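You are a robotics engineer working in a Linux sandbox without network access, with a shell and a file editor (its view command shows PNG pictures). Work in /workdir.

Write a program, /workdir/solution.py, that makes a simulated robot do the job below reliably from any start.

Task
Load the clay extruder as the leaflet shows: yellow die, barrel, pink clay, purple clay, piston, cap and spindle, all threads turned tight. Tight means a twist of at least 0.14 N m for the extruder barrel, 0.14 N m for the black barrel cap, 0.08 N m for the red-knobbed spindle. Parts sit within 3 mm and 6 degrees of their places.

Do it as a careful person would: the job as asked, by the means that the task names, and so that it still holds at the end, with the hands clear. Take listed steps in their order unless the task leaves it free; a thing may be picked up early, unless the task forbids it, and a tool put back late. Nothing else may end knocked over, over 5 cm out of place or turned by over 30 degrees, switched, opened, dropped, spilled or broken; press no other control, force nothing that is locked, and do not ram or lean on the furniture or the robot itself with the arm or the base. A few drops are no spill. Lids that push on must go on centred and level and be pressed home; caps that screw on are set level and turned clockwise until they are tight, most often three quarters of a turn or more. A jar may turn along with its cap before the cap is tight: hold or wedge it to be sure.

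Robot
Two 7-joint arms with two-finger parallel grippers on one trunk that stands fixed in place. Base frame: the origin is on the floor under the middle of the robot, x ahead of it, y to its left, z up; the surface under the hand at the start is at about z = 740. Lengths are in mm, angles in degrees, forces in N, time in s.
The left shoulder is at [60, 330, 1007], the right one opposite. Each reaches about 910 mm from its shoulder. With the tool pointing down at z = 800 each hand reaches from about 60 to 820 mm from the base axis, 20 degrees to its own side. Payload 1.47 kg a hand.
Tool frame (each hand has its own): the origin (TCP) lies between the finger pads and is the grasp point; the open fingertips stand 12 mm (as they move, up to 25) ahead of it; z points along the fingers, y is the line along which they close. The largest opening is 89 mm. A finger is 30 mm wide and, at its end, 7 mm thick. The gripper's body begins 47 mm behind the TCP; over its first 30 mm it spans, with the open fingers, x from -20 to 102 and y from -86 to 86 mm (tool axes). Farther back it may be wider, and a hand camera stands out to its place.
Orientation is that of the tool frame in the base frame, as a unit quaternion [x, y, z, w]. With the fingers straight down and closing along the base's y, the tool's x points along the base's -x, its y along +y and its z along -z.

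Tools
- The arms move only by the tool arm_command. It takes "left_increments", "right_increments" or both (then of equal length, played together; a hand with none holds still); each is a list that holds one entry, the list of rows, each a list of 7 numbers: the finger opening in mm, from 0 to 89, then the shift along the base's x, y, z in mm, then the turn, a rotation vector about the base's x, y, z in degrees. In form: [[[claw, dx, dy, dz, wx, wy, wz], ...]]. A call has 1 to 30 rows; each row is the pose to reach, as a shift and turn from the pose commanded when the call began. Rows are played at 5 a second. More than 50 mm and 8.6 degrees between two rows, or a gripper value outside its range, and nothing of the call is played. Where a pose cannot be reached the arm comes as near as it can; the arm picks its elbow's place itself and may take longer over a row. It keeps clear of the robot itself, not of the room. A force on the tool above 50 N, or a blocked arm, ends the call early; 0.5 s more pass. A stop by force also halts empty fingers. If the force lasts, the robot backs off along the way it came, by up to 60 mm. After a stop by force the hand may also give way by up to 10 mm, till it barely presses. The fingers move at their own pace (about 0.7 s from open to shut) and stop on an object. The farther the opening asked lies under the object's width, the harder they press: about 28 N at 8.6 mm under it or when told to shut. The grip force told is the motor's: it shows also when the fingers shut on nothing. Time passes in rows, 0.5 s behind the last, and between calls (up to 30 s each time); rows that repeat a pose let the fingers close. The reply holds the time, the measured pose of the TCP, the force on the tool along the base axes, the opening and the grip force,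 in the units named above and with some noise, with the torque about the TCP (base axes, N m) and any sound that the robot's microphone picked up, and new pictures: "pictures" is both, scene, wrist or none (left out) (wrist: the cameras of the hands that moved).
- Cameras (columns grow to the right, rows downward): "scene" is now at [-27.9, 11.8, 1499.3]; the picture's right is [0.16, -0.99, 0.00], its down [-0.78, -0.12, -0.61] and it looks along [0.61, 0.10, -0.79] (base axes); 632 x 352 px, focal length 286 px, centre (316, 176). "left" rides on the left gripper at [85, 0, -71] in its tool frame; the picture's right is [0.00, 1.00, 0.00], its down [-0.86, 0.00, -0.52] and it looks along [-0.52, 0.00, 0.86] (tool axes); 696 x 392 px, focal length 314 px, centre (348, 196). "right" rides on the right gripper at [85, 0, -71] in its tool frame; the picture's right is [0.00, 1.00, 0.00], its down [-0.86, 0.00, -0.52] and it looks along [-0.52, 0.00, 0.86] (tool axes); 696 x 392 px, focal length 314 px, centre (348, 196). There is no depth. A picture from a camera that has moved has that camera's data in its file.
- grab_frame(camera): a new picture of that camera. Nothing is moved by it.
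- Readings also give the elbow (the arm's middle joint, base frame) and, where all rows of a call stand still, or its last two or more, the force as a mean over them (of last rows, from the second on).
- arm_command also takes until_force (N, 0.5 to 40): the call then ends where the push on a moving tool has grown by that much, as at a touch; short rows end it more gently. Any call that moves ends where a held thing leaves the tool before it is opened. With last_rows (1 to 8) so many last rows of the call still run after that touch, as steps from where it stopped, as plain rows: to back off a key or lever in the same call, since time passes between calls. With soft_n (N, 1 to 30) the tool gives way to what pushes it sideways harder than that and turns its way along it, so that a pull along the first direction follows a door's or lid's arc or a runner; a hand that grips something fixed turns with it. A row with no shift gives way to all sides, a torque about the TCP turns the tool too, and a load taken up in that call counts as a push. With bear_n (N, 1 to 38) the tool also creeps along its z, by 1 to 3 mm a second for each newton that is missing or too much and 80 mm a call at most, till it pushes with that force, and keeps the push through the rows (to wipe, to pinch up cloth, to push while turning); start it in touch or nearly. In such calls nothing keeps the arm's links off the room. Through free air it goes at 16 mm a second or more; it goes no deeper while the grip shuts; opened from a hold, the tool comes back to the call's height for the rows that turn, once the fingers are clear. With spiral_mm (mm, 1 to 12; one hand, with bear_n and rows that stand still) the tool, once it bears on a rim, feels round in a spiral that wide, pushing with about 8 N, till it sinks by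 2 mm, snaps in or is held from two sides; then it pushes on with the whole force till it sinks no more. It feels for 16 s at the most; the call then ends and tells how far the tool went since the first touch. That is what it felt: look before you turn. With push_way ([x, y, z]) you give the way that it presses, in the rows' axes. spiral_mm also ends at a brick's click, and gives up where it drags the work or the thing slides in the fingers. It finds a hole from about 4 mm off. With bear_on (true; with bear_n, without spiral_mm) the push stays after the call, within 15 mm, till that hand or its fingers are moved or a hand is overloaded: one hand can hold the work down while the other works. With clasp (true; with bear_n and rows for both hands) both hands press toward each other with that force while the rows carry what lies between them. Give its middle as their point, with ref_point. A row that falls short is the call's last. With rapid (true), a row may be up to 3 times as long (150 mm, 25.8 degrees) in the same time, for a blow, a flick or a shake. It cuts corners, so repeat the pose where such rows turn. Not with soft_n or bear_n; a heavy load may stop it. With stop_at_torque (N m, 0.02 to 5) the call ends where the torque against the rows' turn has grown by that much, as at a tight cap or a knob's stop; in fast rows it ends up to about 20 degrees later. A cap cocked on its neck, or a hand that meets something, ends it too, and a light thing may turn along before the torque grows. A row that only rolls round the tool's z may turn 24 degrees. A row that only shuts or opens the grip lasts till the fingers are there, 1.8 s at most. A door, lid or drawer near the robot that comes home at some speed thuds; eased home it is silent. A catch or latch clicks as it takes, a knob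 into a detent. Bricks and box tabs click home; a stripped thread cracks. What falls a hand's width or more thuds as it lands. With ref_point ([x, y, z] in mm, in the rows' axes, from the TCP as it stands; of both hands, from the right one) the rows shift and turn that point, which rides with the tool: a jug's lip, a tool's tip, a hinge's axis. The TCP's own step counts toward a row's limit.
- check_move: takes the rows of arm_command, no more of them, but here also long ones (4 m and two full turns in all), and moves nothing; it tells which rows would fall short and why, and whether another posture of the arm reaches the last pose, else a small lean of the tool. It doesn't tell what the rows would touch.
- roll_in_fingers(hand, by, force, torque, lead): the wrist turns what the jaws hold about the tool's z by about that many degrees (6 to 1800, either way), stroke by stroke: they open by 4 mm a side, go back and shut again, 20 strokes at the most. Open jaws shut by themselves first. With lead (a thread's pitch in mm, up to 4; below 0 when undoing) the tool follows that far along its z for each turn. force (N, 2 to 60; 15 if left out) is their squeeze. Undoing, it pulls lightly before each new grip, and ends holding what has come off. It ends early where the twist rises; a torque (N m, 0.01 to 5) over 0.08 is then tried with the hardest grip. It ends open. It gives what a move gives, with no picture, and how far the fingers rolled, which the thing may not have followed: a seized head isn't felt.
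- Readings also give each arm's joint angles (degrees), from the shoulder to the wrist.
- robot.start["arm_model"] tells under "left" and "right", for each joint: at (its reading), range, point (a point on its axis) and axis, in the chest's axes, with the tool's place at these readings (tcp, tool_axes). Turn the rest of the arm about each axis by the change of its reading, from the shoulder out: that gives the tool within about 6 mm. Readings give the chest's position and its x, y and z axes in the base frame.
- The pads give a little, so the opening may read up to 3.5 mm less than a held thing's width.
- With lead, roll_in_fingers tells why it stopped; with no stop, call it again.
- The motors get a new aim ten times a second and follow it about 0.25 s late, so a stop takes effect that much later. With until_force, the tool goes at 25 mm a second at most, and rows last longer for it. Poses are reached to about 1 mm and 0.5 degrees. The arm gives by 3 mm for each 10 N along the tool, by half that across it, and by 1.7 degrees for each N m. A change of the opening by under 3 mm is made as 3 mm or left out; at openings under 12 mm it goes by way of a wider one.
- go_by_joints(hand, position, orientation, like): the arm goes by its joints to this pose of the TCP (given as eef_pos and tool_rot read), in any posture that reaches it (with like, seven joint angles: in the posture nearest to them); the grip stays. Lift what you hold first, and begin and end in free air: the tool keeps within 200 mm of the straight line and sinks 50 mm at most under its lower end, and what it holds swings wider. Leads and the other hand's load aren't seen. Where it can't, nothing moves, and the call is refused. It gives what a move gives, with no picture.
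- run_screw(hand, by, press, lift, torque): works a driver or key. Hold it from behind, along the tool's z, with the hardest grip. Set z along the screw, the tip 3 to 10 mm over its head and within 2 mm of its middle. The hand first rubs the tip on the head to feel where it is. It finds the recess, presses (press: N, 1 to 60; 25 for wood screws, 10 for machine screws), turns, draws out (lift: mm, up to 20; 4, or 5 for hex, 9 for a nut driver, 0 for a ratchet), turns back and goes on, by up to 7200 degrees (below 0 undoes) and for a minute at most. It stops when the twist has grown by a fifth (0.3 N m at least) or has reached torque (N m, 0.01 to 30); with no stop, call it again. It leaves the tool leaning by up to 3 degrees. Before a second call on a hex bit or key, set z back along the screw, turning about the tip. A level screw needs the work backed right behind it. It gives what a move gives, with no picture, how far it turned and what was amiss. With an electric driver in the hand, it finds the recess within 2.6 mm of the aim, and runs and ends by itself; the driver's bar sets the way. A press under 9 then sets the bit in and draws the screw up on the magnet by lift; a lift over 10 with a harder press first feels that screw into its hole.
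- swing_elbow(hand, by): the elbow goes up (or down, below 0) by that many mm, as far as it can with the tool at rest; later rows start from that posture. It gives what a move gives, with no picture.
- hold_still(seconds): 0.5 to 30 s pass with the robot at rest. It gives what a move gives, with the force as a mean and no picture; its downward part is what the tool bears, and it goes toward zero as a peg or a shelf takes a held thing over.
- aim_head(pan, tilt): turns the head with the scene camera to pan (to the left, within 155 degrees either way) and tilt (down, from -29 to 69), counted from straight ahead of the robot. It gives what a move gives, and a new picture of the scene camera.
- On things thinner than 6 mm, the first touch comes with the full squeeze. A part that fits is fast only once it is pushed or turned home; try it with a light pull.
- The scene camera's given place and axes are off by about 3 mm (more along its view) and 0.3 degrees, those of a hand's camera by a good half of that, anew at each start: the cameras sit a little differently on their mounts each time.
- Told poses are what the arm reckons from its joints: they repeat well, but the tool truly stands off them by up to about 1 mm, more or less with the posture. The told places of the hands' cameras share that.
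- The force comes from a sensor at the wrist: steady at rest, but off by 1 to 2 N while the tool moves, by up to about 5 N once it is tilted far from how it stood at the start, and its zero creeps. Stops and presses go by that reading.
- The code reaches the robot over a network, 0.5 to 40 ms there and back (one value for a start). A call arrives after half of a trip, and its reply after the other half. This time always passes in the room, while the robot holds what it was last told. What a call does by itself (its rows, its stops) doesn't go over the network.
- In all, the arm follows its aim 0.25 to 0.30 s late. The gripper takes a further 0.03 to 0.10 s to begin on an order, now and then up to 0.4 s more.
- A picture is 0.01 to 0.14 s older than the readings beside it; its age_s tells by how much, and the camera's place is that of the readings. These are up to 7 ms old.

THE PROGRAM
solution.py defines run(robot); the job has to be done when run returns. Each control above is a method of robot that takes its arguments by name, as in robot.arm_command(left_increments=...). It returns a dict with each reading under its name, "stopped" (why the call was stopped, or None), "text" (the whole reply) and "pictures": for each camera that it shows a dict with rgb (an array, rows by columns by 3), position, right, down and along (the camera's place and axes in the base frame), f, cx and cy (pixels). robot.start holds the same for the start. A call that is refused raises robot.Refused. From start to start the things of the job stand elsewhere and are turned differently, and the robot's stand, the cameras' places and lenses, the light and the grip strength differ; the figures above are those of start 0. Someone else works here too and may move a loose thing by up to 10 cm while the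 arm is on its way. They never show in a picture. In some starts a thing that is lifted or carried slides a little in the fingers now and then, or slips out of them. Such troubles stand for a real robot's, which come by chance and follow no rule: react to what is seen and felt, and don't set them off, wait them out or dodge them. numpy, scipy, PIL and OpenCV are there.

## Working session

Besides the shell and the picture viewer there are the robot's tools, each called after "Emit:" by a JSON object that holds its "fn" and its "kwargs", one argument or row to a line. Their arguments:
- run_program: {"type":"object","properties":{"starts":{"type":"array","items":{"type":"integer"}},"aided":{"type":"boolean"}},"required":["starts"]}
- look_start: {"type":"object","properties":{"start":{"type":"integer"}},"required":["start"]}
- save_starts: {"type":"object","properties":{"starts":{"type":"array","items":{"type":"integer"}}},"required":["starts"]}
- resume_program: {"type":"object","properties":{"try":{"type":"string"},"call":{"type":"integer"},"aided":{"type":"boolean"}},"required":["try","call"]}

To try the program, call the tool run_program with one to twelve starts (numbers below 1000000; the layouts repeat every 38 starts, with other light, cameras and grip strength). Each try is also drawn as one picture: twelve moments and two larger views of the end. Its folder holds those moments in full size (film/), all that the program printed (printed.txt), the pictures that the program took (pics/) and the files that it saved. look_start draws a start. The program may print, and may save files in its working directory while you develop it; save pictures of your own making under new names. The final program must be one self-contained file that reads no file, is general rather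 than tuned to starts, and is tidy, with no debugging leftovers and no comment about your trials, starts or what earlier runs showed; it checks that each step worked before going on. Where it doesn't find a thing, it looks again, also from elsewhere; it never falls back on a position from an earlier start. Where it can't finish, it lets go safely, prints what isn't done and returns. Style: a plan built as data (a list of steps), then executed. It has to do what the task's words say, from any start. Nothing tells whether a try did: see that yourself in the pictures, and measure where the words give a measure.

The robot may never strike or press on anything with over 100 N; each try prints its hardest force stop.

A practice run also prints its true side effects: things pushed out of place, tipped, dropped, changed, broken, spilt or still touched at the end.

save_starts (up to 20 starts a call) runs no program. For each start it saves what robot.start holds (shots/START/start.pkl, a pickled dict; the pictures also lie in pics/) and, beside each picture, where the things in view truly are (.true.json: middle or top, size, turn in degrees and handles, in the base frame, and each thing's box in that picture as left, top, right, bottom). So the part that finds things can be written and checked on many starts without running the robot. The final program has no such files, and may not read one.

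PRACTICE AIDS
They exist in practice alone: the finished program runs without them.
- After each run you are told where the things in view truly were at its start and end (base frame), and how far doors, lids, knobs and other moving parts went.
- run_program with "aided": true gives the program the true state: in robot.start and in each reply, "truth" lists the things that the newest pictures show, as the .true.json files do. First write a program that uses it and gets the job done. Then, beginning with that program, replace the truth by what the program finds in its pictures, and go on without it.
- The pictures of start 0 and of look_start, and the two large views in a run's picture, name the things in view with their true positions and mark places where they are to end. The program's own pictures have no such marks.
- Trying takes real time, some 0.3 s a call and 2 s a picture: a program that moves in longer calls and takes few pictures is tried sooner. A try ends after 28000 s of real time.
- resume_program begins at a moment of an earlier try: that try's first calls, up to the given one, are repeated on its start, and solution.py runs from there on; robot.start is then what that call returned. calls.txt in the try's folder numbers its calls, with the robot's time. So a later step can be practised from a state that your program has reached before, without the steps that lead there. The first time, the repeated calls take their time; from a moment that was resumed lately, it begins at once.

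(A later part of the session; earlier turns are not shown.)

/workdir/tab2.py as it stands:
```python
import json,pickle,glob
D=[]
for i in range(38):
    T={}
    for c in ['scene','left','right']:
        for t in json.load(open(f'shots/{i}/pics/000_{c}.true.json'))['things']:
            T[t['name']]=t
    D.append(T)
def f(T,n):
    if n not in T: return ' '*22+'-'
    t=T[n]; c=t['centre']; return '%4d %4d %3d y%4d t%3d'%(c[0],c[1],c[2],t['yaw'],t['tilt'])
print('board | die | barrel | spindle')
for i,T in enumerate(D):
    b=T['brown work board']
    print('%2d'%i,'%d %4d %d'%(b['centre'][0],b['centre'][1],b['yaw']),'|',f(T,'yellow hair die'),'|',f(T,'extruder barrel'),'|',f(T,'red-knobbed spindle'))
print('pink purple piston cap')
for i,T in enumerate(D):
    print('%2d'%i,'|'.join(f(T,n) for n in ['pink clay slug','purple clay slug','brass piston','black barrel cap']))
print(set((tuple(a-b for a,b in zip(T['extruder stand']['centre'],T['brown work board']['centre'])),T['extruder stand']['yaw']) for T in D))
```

```bash
cd /workdir && cat src/d_plan.py src/e_job.py
```

```text
# ------------------------------------------------------------ choosing grasps

AWKWARD = 300.0


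class Goal(NamedTuple):
    """Where a part may be put, turned any way about the vertical."""
    pose: Pose
    cost: float = 0.0
    swing: float = 0.0      # how far the tool must be able to turn clockwise there


class Grasp(NamedTuple):
    cost: float
    arm: Arm
    tool: Pose
    width: float
    opening: float
    direct: bool


@functools.cache
def holds(part):
    """Ways for a part to lie in the fingers, as (cost, width, pitch, its pose in the tool)."""
    found = []
    for piece in part.pieces[:2]:
        width = max(2 * piece.radius, 7.5)
        tip, length = fingertip(width), piece.high - piece.low
        line = np.linspace(piece.low + 0.5, piece.high - 0.5, 80)
        for pitch in range(-165, 181, 15):
            R = tool_axes(0, pitch).T
            for depth, at in itertools.product((5.0, 7.5, 11.0) if pitch % 180 else (8.0,),
                                               np.arange(piece.low - 12, piece.high + 12, length / 12 if pitch % 180 else length / 20)):
                hold = Pose(Z * (tip - depth) - R[:, 2] * at, R)
                x, _, z = (hold @ np.outer(line, Z)).T
                on_pad = line[(abs(x) < 14) & (z < tip - 1) & (z > tip - 28)]
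                if len(on_pad) and np.ptp(on_pad) > 3.4:
                    local = hold.inv() @ hand_points(round(width) + 2)
                    if min(solid.distance(local).min() for solid in part.solids) > 0.4:
                        cost = (max(0, 14 - np.ptp(on_pad)) ** 2 + 0.6 * max(0, abs(on_pad.mean()) - 10)
                                + 2 * (8 - min(depth, 8)))
                        found.append((cost, width, pitch, hold))
    return found


def crowding(tool, openings, things, offsets):
    """A cost for how near the hand comes to the things, at the tool's pose and shifted by the offsets."""
    points = tool @ np.vstack([hand_points(round(opening)) for opening in openings])
    gap = clearance(points, things, 10.0).min()
    if gap > -1:
        gap = min(gap, clearance(points + np.array(offsets)[:, None], things, 10.0).min())
    return np.interp(gap, [-1, 0.5, 1.5, 2.5, 5, 10], [600, 150, 34, 18, 6, 0], left=np.inf)


def attitudes(arm, hold, goal):
    """The part's poses at a goal that the arm can reach with that hold, as (cost, axes), best first."""
    found = []
    for yaw in range(0, 360, 15):
        R = turn(Z, yaw) @ goal.pose.R
        tool = Pose(goal.pose.p, R) @ hold.inv()
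        lean = angle(tool.z, -Z)
        if lean <= 100:
            ends = [tool.turned(turn(Z, -by), goal.pose.p) for by in {0, goal.swing}]
            found.append((arm.strain(*ends, tool.shifted(30 * Z)) + 0.3 * lean + goal.cost, R))
    return sorted((item for item in found if np.isfinite(item[0])), key=lambda item: item[0])


def placing(arm, hold, width, goal, things, choices=None):
    """The best tool pose to put a held part at the goal and draw back from it, and its cost."""
    best = np.inf, None
    for cost, R in (attitudes(arm, hold, goal) if choices is None else choices)[:6]:
        if cost >= best[0]:
            break
        tool = Pose(goal.pose.p, R) @ hold.inv()
        end = tool.turned(turn(Z, -goal.swing), goal.pose.p)
        cost += crowding(end, (width, width + RELEASE), things, np.outer([-15, -30, -45], end.z))
        if goal.swing and np.isfinite(cost):
            cost += crowding(tool, (width,), things, [10 * Z]) / 2
        joints = arm.posture(tool)[0] if cost < best[0] else None
        if joints is not None and arm.forearm_room(joints, things) > 15:
            best = cost, tool
    return best


def resting_goals(scene, part):
    """Places to lay a part down: the clearest spots on the board's near half."""
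    spots = scene.board.pose @ np.mgrid[-110:1:20, -220:221:20, 0:1].reshape(3, -1).T
    free = clearance(spots + 12 * Z, scene.things(part, scene.table, scene.board), 150.0)
    free = np.minimum(free, scene.board.bulk[0].distance(scene.board.pose.inv() @ spots))
    merit = 2 * np.minimum(free, part.size + 60) - 0.1 * np.linalg.norm(spots - scene.stand.pose.p, axis=1)
    goals = []
    for side in (1, -1):
        k = np.argmax(merit - 500 * (side * (spots[:, 1] - scene.stand.pose.p[1]) < 0))
        for rank, tilt in enumerate(part.rests[:2]):
            for sign, drop in itertools.product({1, -1} if tilt else {1}, (0, 3, 6)):
                pose = part.resting(spots[k] + drop * Z, turn(Y, sign * tilt))
                goals.append(Goal(pose, merit.max() - merit[k] + 400 * rank + 12 * drop))
    return goals


def choose_grasp(cell, part, goals, direct):
    """The cheapest grasp by either arm from which the part can be put at one of the goals."""
    things = cell.scene.things(part)
    frame = Pose(part.pose.p, upright_frame(part.pose.z))
    ways, options = {}, []
    for cost, width, pitch, hold in holds(part):
        if pitch not in ways:
            ways[pitch] = approaches(cell, frame, hold, goals)
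        for way_cost, arm, R, choices in ways[pitch]:
            options.append((cost + way_cost, arm, Pose(frame.p, R) @ hold.inv(), width, hold, choices))
    best, placings = None, {}
    for cost, arm, tool, width, hold, choices in sorted(options, key=lambda option: option[0]):
        if best and cost >= best.cost:
            break
        if (tool.p + fingertip(width) * tool.z)[2] - 15 * abs(tool.x[2]) < TABLE_HEIGHT + 1:
            continue
        if (arm, hold) not in placings:
            placings[arm, hold] = (min(placing(arm, hold, width, goal, things, found)[0] for goal, found in choices)
                                   - min(found[0][0] for _, found in choices))
        cost += placings[arm, hold]
        offsets = [*np.outer([-12, -28, -STAND_OFF], tool.z), 15 * Z, 35 * Z]
        for play, extra in ((8, 0), (3.5, 12)):
            if cost + extra >= (best.cost if best else np.inf):
                break
            total = cost + extra + crowding(tool, (width, width + 2 * play), things, offsets)
            if total < (best.cost if best else np.inf) and np.isfinite(
                    arm.strain(tool, tool.shifted(-STAND_OFF * tool.z), tool.shifted(35 * Z))):
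                best = Grasp(total, arm, tool, width, width + 2 * play, direct)
    return best


def approaches(cell, frame, hold, goals):
    """For one pitch of the tool to the part: who can come at it from which side, and at what cost."""
    found = []
    for arm in cell.arms:
        sides = []
        for roll in range(0, 360, 15):
            R = frame.R @ turn(Z, roll)
            tool = Pose(frame.p, R @ hold.R.T).nudged([0, 0, -15, 0, 0, 0])
            lean, skew = angle(tool.z, -Z), abs(90 - angle(tool.y, Z))
            if lean < 62 and skew < 35:
                sides.append((arm.strain(tool) + 0.3 * lean + skew + cell.whim(), R))
        sides = [side for side in sides if np.isfinite(side[0])]
        choices = [(goal, attitudes(arm, hold, goal)) for goal in goals if sides]
        choices = [(goal, poses) for goal, poses in choices if poses]
        if choices:
            found += [(cost + min(poses[0][0] for _, poses in choices), arm, R, choices) for cost, R in sides]
    return found

# ------------------------------------------------------------------- the plan

class Step(NamedTuple):
    """One part to load. Heights are those of its middle over the stand's boss."""
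    part: str
    entry: float            # where it is let go
    seat: float             # where it ends
    finish: str = ""        # the method of Cell that takes it from the one to the other
    squeeze: float = OPEN   # how far under the part's width the fingers are told to close
    push: float = 4.0       # the most force that it is entered with
    swing: float = 0.0      # the turn that starts its thread before it is let go
    lead: float = 0.0       # the pitch of its thread
    twist: float = 0.0      # what counts as tight
    either_way: bool = False


PLAN = [
    Step("yellow die", entry=3.2, seat=2),
    Step("barrel", entry=36, seat=30, finish="screw", lead=2, twist=0.14),
    Step("pink clay", entry=77, seat=19, squeeze=3.5, either_way=True),
    Step("purple clay", entry=77, seat=41, squeeze=3.5, either_way=True),
    Step("piston", entry=74, seat=60, finish="press", push=34, either_way=True),
    Step("cap", entry=77, seat=71, finish="screw", lead=2, twist=0.14),
    Step("spindle", entry=113, seat=103, finish="screw", swing=40, lead=3, twist=0.08),
]

# Where each hand looks in a survey, as x and y to its own side; later rounds look from elsewhere.
SURVEYS = [[(660, 150), (500, 210)],
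           [(690, 330), (640, 20), (450, 30), (470, 360)],
           [(560, 420), (720, 200), (560, 100), (420, 220)]]
ATTEMPTS = 12
TWIST_MARGIN = 1.4
FORCES = (4, 8, 12, 17, 22, 28, 34)


# ------------------------------------------------------------------- the work

class Cell:
    """The robot at its work place."""

    def __init__(self, robot):
        self.robot, self.reading = robot, robot.start
        self.scene = Scene()
        self.arms = [Arm(self, "left"), Arm(self, "right")]
        self.random = np.random.default_rng(0)
        self.setbacks = 0

    def call(self, control, **arguments):
        try:
            self.reading = getattr(self.robot, control)(**arguments)
        except self.robot.Refused as refusal:
            raise Refusal(f"{control} was refused: {refusal}") from None
        return self.reading

    def whim(self):
        """A random cost that grows with each setback, so that a retry goes about it differently."""
        return self.random.uniform(0, 15 * self.setbacks)

    def nearest_arm(self, point):
        return min(self.arms, key=lambda arm: np.linalg.norm(point - arm.shoulder))

    # Looking

    def survey(self, part):
        """Look over the work top, from more and more places, until the part is found."""
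        scene = self.scene
        for margin, places in zip((150, 250, 400), SURVEYS):
            views = []
            for arm in self.arms:
                arm.grip(OPEN)
                for x, y in places:
                    arm.travel(arm.viewpoint(np.array([x, y * arm.side, TABLE_HEIGHT]), 400, 0, 31))
                    views.append(arm.look())
            if scene.find_fixtures(views):
                scene.update(views, scene.parts.values(), margin)
                if part.pose:
                    return
        raise Failed(f"the {part.name} is nowhere to be seen")

    def locate(self, part):
        """Measure a loose part from close by."""
        for _ in range(3):
            if not part.pose:
                self.survey(part)
            expected, points = part.pose.p, part.pose @ part.corners[::11]
            views = self.nearest_arm(expected).view_pair(points, (24, 12, 42), self.scene.things(part))
            self.scene.update(views, [part])
            if part.pose and np.linalg.norm(part.pose.p - expected) < 40:
                return
        raise Failed(f"the {part.name} does not show from close by")

    def watch(self, arm):
        """The other hand measures a held part, and the extruder under it, from the side."""
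        scene, part, hand = self.scene, arm.part, arm.body()[0]
        part.pose = arm.pose @ arm.hold
        skin = part.pose @ part.skin
        points = np.r_[skin[np.linspace(0, len(skin) - 1, 24, dtype=int)], scene.rim(20)]
        views = arm.other.view_pair(points, (85, 70, 55), [hand])
        scene.find_extruder(views, [hand, part])
        for view in views:
            view.screens = [hand, scene.stand]
        fits = []
        for sag, tip in ((0, 0), (6, 0), (12, 0), (0, -7), (0, 7), (4, -18), (4, 18)):
            guess = part.pose.turned(turn(arm.pose.y, tip), arm.pose @ (18 * Z)).shifted(-sag * Z)
            pose, quality = fit(part.pieces, guess, views, [3, 1, 3, 0.3, 0.5 + abs(tip) / 3, 0.3], axes=arm.pose.R)
            fits.append((pose, quality - 0.04 * bool(sag or tip)))
        pose, quality = best_fit(fits)
        if quality < 0.3:
            raise Failed(f"the {part.name} does not show in the fingers")
        arm.hold = arm.pose.inv() @ pose

    def inspect(self, step):
        """Look at the extruder. Returns how high the part is over its seat, or None if it is not in."""
        scene, part = self.scene, self.scene.parts[step.part]
        part.pose = scene.on_axis(step.entry)
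        arm = self.nearest_arm(part.pose.p)
        views = arm.view_pair(part.pose @ part.corners[::11], (66, 54, 78), [])
        scene.find_extruder(views, [part])
        sinks = step.seat < scene.top
        for view in views:
            view.screens = [scene.stand]
            view.hand |= view.cover(scene.rim(11)) & sinks
        guesses = [scene.on_axis(height) for height in {step.entry, step.seat}]
        guesses += [scene.on_axis(step.entry + 4).turned(turn(heading(way), 20)) for way in range(0, 360, 90)]
        fits = [rated_fit(part.pieces, guess, views, [4, 4, 4, 5, 5, 20]) for guess in guesses]
        pose, quality = best_fit((pose, quality - 0.005 * angle(pose.z, Z)) for pose, quality in fits)
        local = scene.stand.pose.inv() @ pose
        if quality > FOUND and (local @ part.corners)[:, 2].max() > scene.top + 3:
            part.pose = pose
            straight = np.hypot(*local.p[:2]) < 2.5 and angle(local.z, Z) < 6
            return local.p[2] - step.seat if straight and local.p[2] < step.entry + 2.8 else None
        part.pose = scene.on_axis(step.seat) if sinks and scene.bore_shows(part, views) else None
        return 0.0 if part.pose else None

    # Fetching

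    def goals(self, step):
        upright = self.scene.on_axis(step.entry)
        poses = [upright, upright.turned(turn(X, 180))][:1 + step.either_way]
        return [Goal(pose, swing=step.swing) for pose in poses]

    def fetch(self, step, just_seen):
        """Get the part into a hand in such a way that it can be put in, if need be by laying it anew."""
        part = self.scene.parts[step.part]
        for again in range(4):
            if again or not just_seen:
                self.locate(part)
            grasp = choose_grasp(self, part, self.goals(step), True)
            if not grasp or grasp.cost > AWKWARD:
                other = choose_grasp(self, part, resting_goals(self.scene, part), False)
                if other and (not grasp or other.cost + AWKWARD / 2 < grasp.cost):
                    grasp = other
            if not grasp:
                raise Failed(f"there is no way to grasp the {part.name}")
            self.pick(part, grasp, step.squeeze)
            if grasp.direct:
                return grasp.arm
            self.lay_down(grasp.arm)
        raise Failed(f"the {part.name} does not come to lie handily")

    def pick(self, part, grasp, squeeze):
        arm, tool = grasp.arm, grasp.tool
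        arm.grip(grasp.opening)
        arm.travel(tool.shifted(-STAND_OFF * tool.z))
        pose, quality = rated_fit(part.pieces, part.pose, [arm.look()], [1, 1, 0, 0, 0, 0])
        shift = pose.p - part.pose.p
        if (quality < 0.3 or np.linalg.norm(shift) > 4) and self.setbacks % 3 < 2:
            raise Failed(f"the {part.name} is no longer where it was")
        if quality > FOUND:
            tool, part.pose = tool.shifted(shift), pose
        if arm.approach(tool) > 3:
            raise Failed(f"the fingers met something on the way to the {part.name}")
        arm.grip(grasp.width - squeeze)
        if not arm.gripping() or not -6 < arm.width - grasp.width < 3:
            raise Failed(f"the fingers did not close on the {part.name}")
        arm.part, arm.hold = part, arm.pose.inv() @ part.pose
        arm.lift(35)

    def lay_down(self, arm):
        """Put what the hand holds on a clear spot of the board."""
        things = self.scene.things(arm.part)
        cost, tool = min((placing(arm, arm.hold, arm.width, goal, things)
                          for goal in resting_goals(self.scene, arm.part)), key=lambda pair: pair[0])
        if tool is None:
            raise Failed(f"there is no place to lay the {arm.part.name} down")
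        arm.travel(tool.shifted(25 * Z))
        arm.approach(tool.shifted(-Z))
        arm.release()

    # Putting in

    def insert(self, arm, step):
        """Bring the held part over the extruder, measure how it stands to it, and enter it."""
        scene, part = self.scene, arm.part
        rise = scene.top + 7 - part.corners[:, 2].min() - step.entry
        over = False
        for tries in range(8):
            if not over:
                cost, tool = min((placing(arm, arm.hold, arm.width, goal, scene.things(part))
                                  for goal in self.goals(step)), key=lambda pair: pair[0])
                if tool is None:
                    raise Failed(f"the {part.name} cannot be put in as it is held")
                arm.travel(tool.shifted((rise + 3) * Z))
            self.watch(arm)
            held = arm.pose @ arm.hold
            upright = swing(held.z * np.sign(held.z[2]), Z)
            target = scene.on_axis(step.entry).p + 0.45 * np.sqrt(tries) * heading(137 * tries)
            tool = arm.pose.turned(upright, held.p).shifted(target - held.p)
            way = arm.pose.way_to(tool.shifted(rise * Z))
            over = np.linalg.norm(way[:3]) < 20 and np.linalg.norm(way[3:]) < 15
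            if not over:
                continue
            arm.move(tool.shifted(rise * Z), rest=1)
            if np.linalg.norm(way[:2]) < 6 and np.linalg.norm(way[3:]) < 5 and self.enter(arm, tool, step):
                arm.other.park()
                return arm.release()
            arm.lift(tool.p[2] + rise - arm.pose.p[2])
        raise Failed(f"the {part.name} does not go in")

    def enter(self, arm, tool, step):
        """Lower the part until the tool is at that pose. Tells whether it went in."""
        idle = arm.read("wrist_force")[2]
        arm.approach(tool.shifted(-Z), stride=2, force=2.5)
        for force in (force for force in FORCES if force <= step.push):
            short = arm.pose.p[2] - tool.p[2]
            if short < 1 or short > 7 and force > FORCES[0]:
                break
            arm.play(STILL, bear_n=force, soft_n=1, push_way=[0, 0, -1])
        if arm.pose.p[2] - tool.p[2] > 2.5:
            return False
        if not step.swing:
            return True
        arm.other.park()
        rows = np.outer(np.linspace(0.1, 1, 10), [0, 0, 0, 0, 0, -step.swing])
        arm.play(rows, bear_n=3, push_way=[0, 0, -1], ref_point=(arm.pose.R @ arm.hold.p).tolist())
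        if arm.held_fast(idle):
            return True
        arm.glide(10 * Z)
        arm.move(tool.shifted(10 * Z))
        return False

    # Finishing

    def screw(self, step):
        """Turn the entered part from above until it is tight."""
        scene, part = self.scene, self.scene.parts[step.part]
        piece = part.pieces[0]
        width = 2 * piece.radius
        tips = part.pose.p[2] + max(piece.low + 2.5, piece.high - 24)
        place = np.r_[part.pose.p[:2], tips + fingertip(width)]
        arm = self.nearest_arm(place)
        tool = Pose(place, tool_axes(arm.outward(place) + 90))
        arm.grip(width + 16)
        arm.travel(tool.shifted(STAND_OFF * Z))
        if arm.approach(tool) > 3:
            raise Failed(f"the fingers met something on the way to the {part.name}")
        arm.grip(0)
        if abs(arm.width - width + 2) > 4:
            raise Failed(f"the fingers did not close on the {part.name}")
        tight = arm.tighten(TWIST_MARGIN * step.twist, step.lead)
        arm.release()
        above_seat = self.inspect(step)
        if not tight or above_seat is None or above_seat > 3:
            raise Failed(f"the {part.name} is not screwed home")

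    def press(self, step):
        """Push the entered part down into the bore with a corner of the shut fingers."""
        scene, part = self.scene, self.scene.parts[step.part]
        mouth, home = scene.on_axis(scene.top).p, scene.on_axis(step.seat + part.pieces[0].high).p
        arm, corner = self.nearest_arm(mouth), np.array([-15, 0, fingertip(0)])
        axes = tool_axes(arm.outward(mouth), 42)
        tool = Pose(mouth - axes @ corner, axes)
        arm.grip(0)
        arm.travel(tool.shifted(25 * Z))
        arm.approach(tool.shifted(home - mouth), stride=2, force=2.5)
        for force in FORCES[1:]:
            arm.play(STILL, bear_n=force, push_way=[0, 0, -1])
            short = (arm.pose @ corner - home)[2]
            if short < 0.5:
                break
        arm.glide(30 * Z, stride=10)
        if short > 2:
            raise Failed(f"the {part.name} does not go home")

    # Running the plan

    def recover(self):
        """Leave both hands empty and clear of everything."""
        for arm in sorted(self.arms, key=lambda arm: bool(arm.part)):
            if arm.part:
                try:
                    arm.lift(20)
                    self.lay_down(arm)
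                except Failed:
                    arm.set_down()
            elif arm.room(arm.pose, self.scene.things()) < 12:
                arm.release()

    def load(self, step):
        """Carry out one step; after a setback, look how things stand and go on from there."""
        part, brought = self.scene.parts[step.part], False
        for self.setbacks in range(ATTEMPTS):
            try:
                self.recover()
                brought = brought and (not part.pose or part.pose.p[2] > BOSS_HEIGHT - 10)
                if not brought or self.inspect(step) is None:
                    arm = self.fetch(step, just_seen=brought and part.pose)
                    brought = True
                    self.insert(arm, step)
                    if self.inspect(step) is None:
                        raise Failed(f"the {part.name} does not sit right")
                if step.finish:
                    getattr(self, step.finish)(step)
                return self.scene.mount(part, step.seat)
            except Failed as trouble:
                print(f"Setback: {trouble}.")
        raise Failed(f"the {part.name} could not be loaded")

    def withdraw(self):
        self.recover()
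        for arm in self.arms:
            arm.park()


def run(robot):
    cell, left = Cell(robot), list(PLAN)
    try:
        while left:
            cell.load(left[0])
            print(f"Loaded: {left.pop(0).part}.")
    except Failed as trouble:
        print(f"Giving up: {trouble}. Not done: {', '.join(step.part for step in left)}.")
    try:
        cell.withdraw()
    except Failed as trouble:
        print(f"The arms are not parked: {trouble}.")
```

```bash
cd /workdir && cat dev/dbg.py dev/lib.py dev/f1.py dev/p1.py dev/sub.py mk; python3 tab2.py | head -60
```

```text
# ---- development wrapper
import pickle, time, os, sys
np.set_printoptions(precision=1, suppress=True, linewidth=200)
NAME={'yellow die':'yellow hair die','barrel':'extruder barrel','pink clay':'pink clay slug','purple clay':'purple clay slug','piston':'brass piston','cap':'black barrel cap','spindle':'red-knobbed spindle','green die':'green rope die','red die':'red ribbon die'}
G=dict(n=0,calls=0,T={},tag='survey',cell=None)
def log(*a):
    with open('log.txt','a') as f: print('[%d %.0fs cpu%.0f]'%(G['calls'],G['cell'].reading['time'],time.process_time()),*a,file=f)
def tr(name):
    t=G['T'].get(NAME.get(name,name)); return t and (t['centre'],t['tilt'])
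def ps(p): return None if p is None else '%s t%.1f'%(p.p,angle(p.z,Z))
def wrap(cls,name,after=None,tag=False):
    f=getattr(cls,name) if cls else globals()[name]
    def g(*a,**k):
        old=G['tag']
        if tag: G['tag']=name
        try: r=f(*a,**k)
        except Failed as e:
            if tag: log('FAILED in',name,e)
            raise
        finally: G['tag']=old
        if after: after(r,*a,**k)
        return r
    if cls: setattr(cls,name,g)
    else: globals()[name]=g
def on_call(r,c,control,**k):
    G['calls']+=1
    for t in r.get('truth') or []: G['T'][t['name']]=t
    if r.get('pictures'):
        h=next(iter(r['pictures'])); a=[a for a in c.arms if a.name==h][0]; G['pic']=r['pictures'][h]
    if control=='roll_in_fingers': log('   roll',[l for l in r['text'].split('\n') if l.startswith(('fingers','stopped','strokes'))])
    if 'bear_n' in k or G['tag'] in('held_fast','enter','press') or G['tag']=='tighten' and r[('left' if 'left_increments' in k else 'right')+'_grip_force']>5:
        h=k.get('hand') or ('left' if 'left_increments' in k else 'right')
        log('     ',G['tag'],k.get('bear_n',''),np.array(r[h+'_eef_pos']),'F',np.array(r[h+'_wrist_force']),'M',r[h+'_torque'],'w',r[h+'_gripper_width'],(r['stopped'] or '')[:25])
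    elif r['stopped']: log('      stop',G['tag'],control,r['stopped'][:90])
    for l in r['text'].split('\n'):
        if any(w in l for w in('sound','thud','click','crack','short')): log('      TEXT',l[:200])
def on_look(v,a):
    S=a.cell.scene
    pickle.dump(dict(pic=G['pic'],truth=list(G['T'].values()),pose=(a.pose.p,a.pose.R),width=a.width,hand=a.name,mount=(a.mount.p,a.mount.R),cast=a.cast,
        stand=S.stand.pose and (S.stand.pose.p,S.stand.pose.R),parts={n:p.pose and (p.pose.p,p.pose.R) for n,p in S.parts.items()},
        fixtures=[t.pose and (t.pose.p,t.pose.R) for t in (S.board,S.leaflet)],
        other=(a.other.pose.p,a.other.pose.R,a.other.width,a.other.part and (a.other.hold.p,a.other.hold.R)),call=G['calls']),open('snap_%03d_%s.pkl'%(G['n'],G['tag']),'wb')); G['n']+=1
_call=Cell.call
def _c(c,control,**k):
    try: return _call(c,control,**k)
    except Refusal as e:
        log('REFUSED',e,k,c.reading[k.get('hand','left')+'_joint angles'],c.reading[k.get('hand','left')+'_eef_pos']); raise
Cell.call=_c
wrap(Cell,'call',on_call); wrap(Arm,'look',on_look)
wrap(Cell,'survey',lambda r,c,p: log('survey',{n:(p.pose and '%.2f'%p.quality) for n,p in c.scene.parts.items()},'stand',ps(c.scene.stand.pose),'leaf',ps(c.scene.leaflet.pose)),True)
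wrap(Cell,'locate',lambda r,c,p: log('locate',p.name,ps(p.pose),'q%.2f'%p.quality,'true',tr(p.name),'lost',[n for n,p in c.scene.parts.items() if not p.pose]),True)
def on_grasp(g,c,part,goals,direct):
    if not g: return log('grasp NONE',direct)
    h=g.tool.inv()@part.pose; log('grasp',direct,'%s c%.0f lean%.0f pit%.0f w%.0f o%.0f h%s'%(g.arm.name,g.cost,angle(g.tool.z,-Z),angle(h.z,-Z),g.width,g.opening-g.width,h.p))
wrap(None,'choose_grasp',on_grasp)
wrap(Cell,'pick',lambda r,c,p,g,s: log('picked',p.name,'w',g.arm.width,g.arm.read('grip_force'),'hold',g.arm.hold.p,g.arm.hold.z*57.3),True)
wrap(Cell,'watch',lambda r,c,a: log('watch',ps(a.pose@a.hold),'true',tr(a.part.name),'hold',a.hold.p,a.hold.z*57.3,'stand',c.scene.stand.pose.p,'q%.2f'%c.scene.stand.quality,tr('extruder stand')),True)
wrap(Cell,'inspect',lambda r,c,s: log('inspect',r,ps(c.scene.parts[s.part].pose),'true',tr(s.part),'stand',c.scene.stand.pose.p,'q%.2f'%c.scene.stand.quality,'shares',c.scene.__dict__.pop('shares','')),True)
wrap(Cell,'enter',lambda r,c,a,t,s: log('enter',r,a.pose.p-t.p),True)
for n in('lay_down','screw','press','recover','insert'): wrap(Cell,n,None,True)
wrap(Arm,'tighten',lambda r,*a: log('tighten',r),True); wrap(Arm,'held_fast',lambda r,*a: log('held_fast',r),True)
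wrap(Arm,'travel',None); _tr=Arm.travel
def _travel(a,*g):
    old=G['tag']; G['tag']='travel'
    try: return _tr(a,*g)
    finally: G['tag']=old
Arm.travel=_travel
_bf=best_fit
def best_fit(fits):
    fits=list(fits); r=_bf(fits)
    if sys._getframe(1).f_code.co_name in('watch','inspect'): log('   fits',' '.join('%.2f'%q for _,q in fits))
    return r
_rf=rated_fit
def rated_fit(pieces,pose,*a,**k):
    r=_rf(pieces,pose,*a,**k)
    if sys._getframe(1).f_code.co_name=='pick': log('   stand-off q%.2f'%r[1],r[0].p-pose.p)
    return r
def P(p): return p and (p.p,p.R)
_load=Cell.load
def _l(c,step):
    G['cell']=c; S=c.scene; k=[s.part for s in PLAN0].index(step.part)
    pickle.dump(dict(k=k,G={x:G[x] for x in('n','calls','T')},arms=[(P(a.mount),a.cast,a.opening) for a in c.arms],
        poses={t.name:P(t.pose) for t in (S.board,S.leaflet,S.stand,*S.parts.values())}),open('state_%d.pkl'%k,'wb'))
    log('==== STEP',k,step.part); _load(c,step)
    if step.part==globals().get('LAST'): raise Failed('dev stop')
Cell.load=_l; PLAN0=list(PLAN)
_init=Cell.__init__
def _i(c,robot):
    _init(c,robot); G['cell']=c
    if robot.start['time']>1:
        d=pickle.load(open(RESUME,'rb')); G.update(d['G']); S=c.scene
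        for a,(m,cast,o) in zip(c.arms,d['arms']): a.mount=Pose(*m); a.cast=cast; a.opening=o
        for t in (S.board,S.leaflet,S.stand,*S.parts.values()): t.pose=d['poses'].get(t.name) and Pose(*d['poses'][t.name]); t.quality=0
        for s in PLAN0[:d['k']]: S.mount(S.parts[s.part],s.seat)
        PLAN[:]=PLAN0[d['k']:]
Cell.__init__=_i
import pickle,glob,json,time
from PIL import Image, ImageDraw
for f in sorted(glob.glob('/workdir/src/*.py')): exec(compile(open(f).read(),f,'exec'))
CAMERA_MOUNT = Pose([85, 0, -71], turn(Y, -31.13) @ turn(Z, 90))
np.set_printoptions(precision=2, suppress=True, linewidth=200)
PAL=np.array([[120,110,100],[200,220,255],[0,100,200],[255,230,0],[255,130,200],[150,60,255],[255,0,0],[0,200,0],[200,110,30],[0,0,0],[255,255,255],[40,60,40]],np.uint8)
def sheet(ims,out,cols):
    w=max(i.width for i in ims); h=max(i.height for i in ims)
    M=Image.new('RGB',(w*cols,h*((len(ims)+cols-1)//cols)))
    for k,i in enumerate(ims): M.paste(i,((k%cols)*w,(k//cols)*h))
    M.save(out)
def truth(st):
    return {t['name']:t for c in('left','right','scene') for t in json.load(open(f'/workdir/shots/{int(st)%38}/pics/000_{c}.true.json'))['things']}
def load_run(r):
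    V={}; mount={}; cast={}
    for f in sorted(glob.glob(r+'/snap*')):
        s=pickle.load(open(f,'rb')); h=s['hand']; tag=f.split('_')[-1][:-4]
        if h not in mount: mount[h]=Pose(*s['mount']) if s.get('cast') is not None else calibrate(s['pic'],CAMERA_MOUNT,88.8)[0]
        v=View(s['pic'],Pose(*s['pose']),mount[h],s['width'],cast.get(h)); cast[h]=v.cast; v.s=s
        V.setdefault(tag,[]).append(v)
    return V
def draw(v,items,centre=None,half=60,sc=3,labels=False,text=''):
    c=v.project(np.array(centre if centre is not None else items[0][1].p)).round().astype(int)
    im=Image.fromarray(PAL[v.labels] if labels else v.rgb.astype('uint8')).crop((c[0]-half,c[1]-half,c[0]+half,c[1]+half)).resize((int(2*half*sc),)*2,Image.BICUBIC)
    d=ImageDraw.Draw(im)
    for pieces,pose in items:
        for pts,n,_ in v.outline(pieces,pose):
            for u in (v.project(pts)-c+half+.5)*sc: d.rectangle([u[0]-.5,u[1]-.5,u[0]+.4,u[1]+.4],fill=(0,255,0))
    d.text((2,2),text,fill=(255,255,0))
    return im
class FakeCell:
    def __init__(s,st=0):
        s.reading=pickle.load(open(f'/workdir/shots/{st}/start.pkl','rb')); s.robot=s; s.start=s.reading
def snap(f):
    s=pickle.load(open(f,'rb')); v=View(s['pic'],Pose(*s['pose']),Pose(*s['mount']),s['width'],s['cast']); v.s=s
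    S=Scene(); PP=lambda p: p and Pose(*p)
    S.stand.pose=PP(s['stand']); S.board.pose,S.leaflet.pose=map(PP,s['fixtures'])
    for st in PLAN:
        if st.part not in s['parts']: S.mount(S.parts[st.part],st.seat)
    for n,p in s['parts'].items(): S.parts[n].pose=PP(p)
    v.S=S; v.T={t['name']:t for t in s['truth']}
    return v
def snaps(run,*ns): return [snap(glob.glob(f'/workdir/runs/{run}/snap_{n:03d}*')[0]) for n in ns]
exec(open('/workdir/dev/lib.py').read())
import sys
NAME={'yellow die':'yellow hair die','barrel':'extruder barrel','pink clay':'pink clay slug','purple clay':'purple clay slug','piston':'brass piston','cap':'black barrel cap','spindle':'red-knobbed spindle','green die':'green rope die','red die':'red ribbon die'}
def rep(p,T,lim=2.5):
    t=T.get(NAME[p.name]); n=p.name
    if not t: return ' %s ?'%n[:3]
    if not p.pose: return ' %s LOST'%n[:3]
    e=np.linalg.norm(p.pose.p-t['centre']); dt=angle(p.pose.z,Z); dt=min(abs(dt-t['tilt']),abs(180-dt-t['tilt']) if p.size<30 else 99)
    return ' %s %.2f%s'%(n[:3],p.quality,'(!e%.1f t%.0f)'%(e,dt) if e>lim or dt>2*lim else '')
if __name__=='__main__':
  for r in sys.argv[1:]:
    V=load_run(r); vs=V['survey']; T=truth(r.split('start')[1])
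    for v in vs:
        for t in v.s['truth'] or []: T[t['name']]=t
    S=Scene(); t0=time.time(); S.find_fixtures(vs)
    b=np.array(T['brown work board']['centre'])
    if not S.leaflet.pose: S.leaflet.pose=Pose([b[0]+193,b[1],740],turn(Y,22))
    print(r[5:],'board %.2f'%S.board.quality,(S.board.pose.p-b)[:2],'stand %.2f'%S.stand.quality,'leaf %.2f'%S.leaflet.quality,end='|')
    S.update(vs,list(S.parts.values()))
    print(''.join(rep(p,T) for p in S.parts.values()),'%.0fs'%(time.time()-t0))
    if 'die' in V:
        line='   close:'; t0=time.time()
        for n,tag,k in (('yellow die','die',0),('barrel','barrel',0),('pink clay','clay',0),('purple clay','clay',2),('piston','piston',0),('cap','cap',0),('spindle','spindle',0)):
            if tag not in V: continue
            vs=V[tag][k:k+2]
            for v in vs:
                for t in v.s['truth'] or []: T[t['name']]=t
            f=S.update(vs,list(S.parts.values())); line+=rep(S.parts[n],T,1.3) if S.parts[n] in f else ' %s NOTSEEN'%n
            line+=''.join('['+rep(p,T,6)+']' for p in S.parts.values() if 'LOST' in rep(p,T,6) or '!' in rep(p,T,6))
        print(line,'%.0fs'%(time.time()-t0))
# offline planning test with true poses
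exec(open('/workdir/dev/lib.py').read())
import sys
NAME={'yellow die':'yellow hair die','barrel':'extruder barrel','pink clay':'pink clay slug','purple clay':'purple clay slug','piston':'brass piston','cap':'black barrel cap','spindle':'red-knobbed spindle','green die':'green rope die','red die':'red ribbon die'}
class Rob:
    def __init__(s,st): s.start=pickle.load(open(f'/workdir/shots/{st}/start.pkl','rb'))
def true_pose(t,part):
    # yaw is of the thing's x axis; tilt direction guessed
    R=turn(Z,t['yaw']+90)@turn(Y,t['tilt']) if part.size>30 else turn(Z,0 if t['centre'][0]>600 else 180)@turn(Y,t['tilt'])
    return Pose(t['centre'],R)
def make(st):
    c=Cell(Rob(st)); T=truth(st); S=c.scene
    b=np.array(T['brown work board']['centre'])
    S.board.pose=Pose([b[0],b[1],749]); S.stand.pose=Pose([b[0]-20,b[1],817]); S.leaflet.pose=Pose([b[0]+193,b[1],740],turn(Y,22))
    for n,p in S.parts.items():
        if NAME[n] in T: p.pose=true_pose(T[NAME[n]],p)
    return c
def show(g,part):
    if not g: return 'NONE'
    h=g.tool.inv()@part.pose
    return '%s c%.0f lean%.0f pit%.0f w%.0f o%.0f h%s'%(g.arm.name[0],g.cost,angle(g.tool.z,-Z),angle(h.z,-Z),g.width,g.opening-g.width,h.p[[0,2]].round())
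if __name__=='__main__':
  for st in map(int,sys.argv[1:]):
    c=make(st); print('==',st)
    for step in PLAN:
        part=c.scene.parts[step.part]; t0=time.time()
        if part.pose:
            g=choose_grasp(c,part,c.goals(step),True); line=show(g,part)
            if not g or g.cost>AWKWARD: line+=' | relay '+show(choose_grasp(c,part,resting_goals(c.scene,part),False),part)
            print('  ',step.part,line,'%.1fs'%(time.time()-t0),flush=True)
        c.scene.mount(part,step.seat)
def sub(p,*pairs):
    p='/workdir/src/'+p if '/' not in p else p
    s=open(p).read()
    for a,b in pairs:
        assert s.count(a)==1,(p,a,s.count(a))
        s=s.replace(a,b)
    open(p,'w').write(s)
#!/bin/bash
# ./mk [dev files...] : solution.py = src/*.py (or $SRC) + the given files
cd /workdir; cat ${SRC:-src/*.py} "$@" > solution.py; python -m py_compile solution.py && wc -l solution.py
board | die | barrel | spindle
 0 595  100 -90 |  697  182 754 y 118 t  0 |  755  133 765 y  45 t105 |  742 -124 755 y 160 t 86
 1 595  100 -90 |  736  251 754 y  10 t  0 |  700  157 768 y -57 t 96 |  708 -154 760 y  15 t 77
 2 645  100 -90 |  689  210 754 y-117 t  0 |  775   -5 768 y 100 t 96 |  659 -200 755 y  77 t 86
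 3 595  100 -90 |  658  209 754 y -21 t  0 |  697    9 768 y  11 t 96 |  712 -170 760 y -87 t 76
 4 595  100 -90 |  593  227 754 y  39 t  0 |  722  151 768 y  58 t 96 |  640 -209 756 y -59 t 67
 5 595  -50 -90 |  751  111 751 y  44 t 40 |  727 -279 768 y -37 t 96 |  580 -294 760 y  62 t 77
 6 595   50 -90 |  726  112 754 y-174 t  0 |  720 -147 768 y  93 t 96 |  653 -294 751 y  10 t 76
 7 595 -100 -90 |  720   30 754 y  -8 t  0 |  694 -137 768 y   2 t 96 |  604 -344 760 y -72 t 77
 8 595   50 -90 |  734  175 754 y -18 t  0 |  686  -92 768 y  60 t 96 |  577 -244 757 y -67 t 69
 9 595  -50 -90 |  750  131 752 y -87 t 41 |  711  -94 768 y -92 t 96 |  609 -379 751 y -49 t 77
10 595   50 -90 |  744  144 754 y-158 t  0 |  616 -140 768 y  36 t 96 |  610 -206 760 y -60 t 77
11 595  -50 -90 |  743   69 754 y -85 t  0 |  699 -257 768 y 142 t 96 |  612 -331 760 y 171 t 76
12 645 -100 -90 |  642  116 754 y -61 t  0 |  732 -196 768 y -86 t 96 |  670 -388 755 y -16 t 86
13 595  100 -90 |  714  214 754 y   9 t  0 |  579  219 768 y 173 t 96 |  628 -186 760 y -14 t 77
14 595 -100 -90 |  694 -165 754 y-174 t  0 |  720 -277 768 y 135 t 96 |  695 -357 760 y  22 t 77
15 595    0 -90 |  587   87 754 y  94 t  0 |  730  131 768 y  97 t 96 |  587 -230 760 y  68 t 76
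16 645    0 -90 |  632  142 754 y -29 t  0 |  741  -84 768 y -12 t 96 |  666 -285 760 y 161 t 77
17 595   50 -90 |  582  199 754 y-101 t  0 |  749  -64 764 y  62 t105 |  745 -175 756 y  24 t 67
18 595   50 -90 |  613  150 754 y  28 t  0 |  722    4 768 y 121 t 96 |  559 -240 755 y 120 t 86
19 595    0 -90 |  607  204 754 y  25 t  0 |  777  116 759 y  -7 t 96 |  561 -264 760 y-114 t 77
20 595  100 -90 |  750  105 752 y 112 t 46 |  661  -69 768 y 180 t 96 |  699 -139 760 y 125 t 77
21 595    0 -90 |  718    3 754 y-145 t  0 |  685   89 768 y   1 t 96 |  589 -242 760 y-164 t 77
22 595 -100 -90 |  725  -19 754 y 102 t  0 |  696 -194 768 y  90 t 96 |  682 -377 760 y-175 t 76
23 595    0 -90 |  739  196 754 y-166 t  0 |  686   22 768 y-114 t 96 |  717 -276 760 y -77 t 77
24 595   50 -90 |  751   64 751 y 127 t 38 |  705 -131 768 y  61 t 96 |  696 -213 760 y 133 t 77
25 595   50 -90 |  642  162 754 y 136 t  0 |  754  -59 763 y -31 t 88 |  658 -229 760 y-165 t 76
26 645  150 -90 |  728  131 754 y -56 t  0 |  671   47 768 y-130 t 96 |  768 -136 758 y-113 t 72
27 595  100 -90 |  736   -7 754 y 103 t  0 |  692  231 768 y-141 t 96 |  653 -213 756 y -69 t 67
28 645  100 -90 |  734  237 754 y   0 t  0 |  777   61 768 y -19 t 96 |  627 -265 751 y  59 t 76
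29 595  100 -90 |  741  176 754 y-179 t  0 |  648  -69 768 y -99 t 96 |  683 -237 751 y -60 t 77
30 595  100 -90 |  595  258 754 y 149 t  0 |  687   80 768 y 118 t 96 |  672 -237 751 y -40 t 77
31 645  -50 -90 |  715   34 754 y -93 t  0 |  728 -222 768 y -20 t 95 |  699 -322 760 y 166 t 76
32 645   50 -90 |  734  195 754 y  -9 t  0 |  772   -5 768 y-148 t 96 |  628 -178 760 y 175 t 77
33 595   50 -90 |  739   50 754 y   2 t  0 |  618  -62 768 y-114 t 96 |  605 -281 751 y -39 t 77
34 595   50 -90 |  585  192 754 y 138 t  0 |  682   29 768 y 176 t 96 |  614 -264 756 y -66 t 67
35 595    0 -90 |  584  117 754 y 112 t  0 |  609 -116 768 y 147 t 96 |  614 -265 760 y-166 t 77
36 645  150 -90 |  726  119 754 y 160 t  0 |  624  -74 768 y-130 t 96 |  746 -136 760 y -48 t 77
37 595  100 -90 |  575  216 754 y  58 t  0 |  715  -67 768 y 112 t 96 |  627 -169 760 y -37 t 77
pink purple piston cap
 0  479  169 760 y-135 t  0| 418  139 751 y-155 t  0| 487  -95 757 y 167 t  0| 471  106 758 y  99 t  0
 1  528  335 760 y  30 t  0| 457   79 760 y   6 t  0| 460  130 757 y -75 t  0| 504  387 758 y   4 t  0
 2  588  389 760 y  57 t  0| 471    7 751 y  68 t  0| 592  -66 757 y-130 t  0| 518  329 758 y 131 t  0
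 3  466   19 760 y  -4 t  0| 459  120 760 y -61 t  0| 449  -79 757 y 128 t  0| 534  383 758 y 124 t  0
 4  473   94 760 y  75 t  0| 530 -154 760 y  60 t  0| 423  207 750 y  88 t 90| 462  152 758 y-117 t  0
 5  479 -189 760 y 126 t  0| 450 -132 760 y  29 t  0| 458  -42 757 y   4 t  0| 469   10 758 y  21 t  0
 6  499  -78 760 y -83 t  0| 488   93 760 y-124 t  0| 429 -112 750 y -90 t 90| 446  144 758 y -57 t  0
 7  501 -188 760 y-116 t  0| 503  -95 760 y -94 t  0| 455 -209 757 y  60 t  0| 429 -136 754 y-178 t 16
 8  471   18 760 y 150 t  0| 480 -107 760 y  88 t  0| 494 -191 757 y -38 t  0| 466  140 758 y 154 t  0
 9  462   35 760 y  83 t  0| 420 -129 751 y  51 t  0| 424 -174 748 y 165 t  0| 454   88 758 y  40 t  0
10  463 -150 760 y-137 t  0| 456   41 760 y -38 t  0| 502  161 757 y-143 t  0| 430  201 754 y  82 t 17
11  452  -88 760 y  29 t  0| 450 -179 760 y-154 t  0| 491  -58 757 y -94 t  0| 472   20 758 y   6 t  0
12  515 -195 760 y -60 t  0| 503  -78 760 y 119 t  0| 604   14 757 y 104 t  0| 502  145 758 y-163 t  0
13  485   37 760 y-111 t  0| 426   87 751 y -66 t  0| 510  186 757 y   8 t  0| 490  386 758 y-117 t  0
14  424 -285 751 y-123 t  0| 456  -12 760 y -36 t  0| 526 -372 757 y  -7 t  0| 508  189 758 y  50 t  0
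15  461  -61 760 y -71 t  0| 470  -23 760 y-144 t  0| 482 -287 757 y  31 t  0| 446   78 758 y -90 t  0
16  513 -174 760 y   8 t  0| 571 -289 760 y 179 t  0| 541   78 757 y -13 t  0| 565  291 758 y-134 t  0
17  449  115 760 y -57 t  0| 423  -73 751 y  34 t  0| 522  233 757 y -78 t  0| 510  309 758 y  35 t  0
18  416  137 749 y  79 t 90| 501 -128 760 y  10 t  0| 452   73 757 y 173 t  0| 507  297 758 y 167 t  0
19  420  -69 749 y -80 t 90| 521  -91 760 y-105 t  0| 419  133 748 y 152 t  0| 505  242 758 y  37 t  0
```

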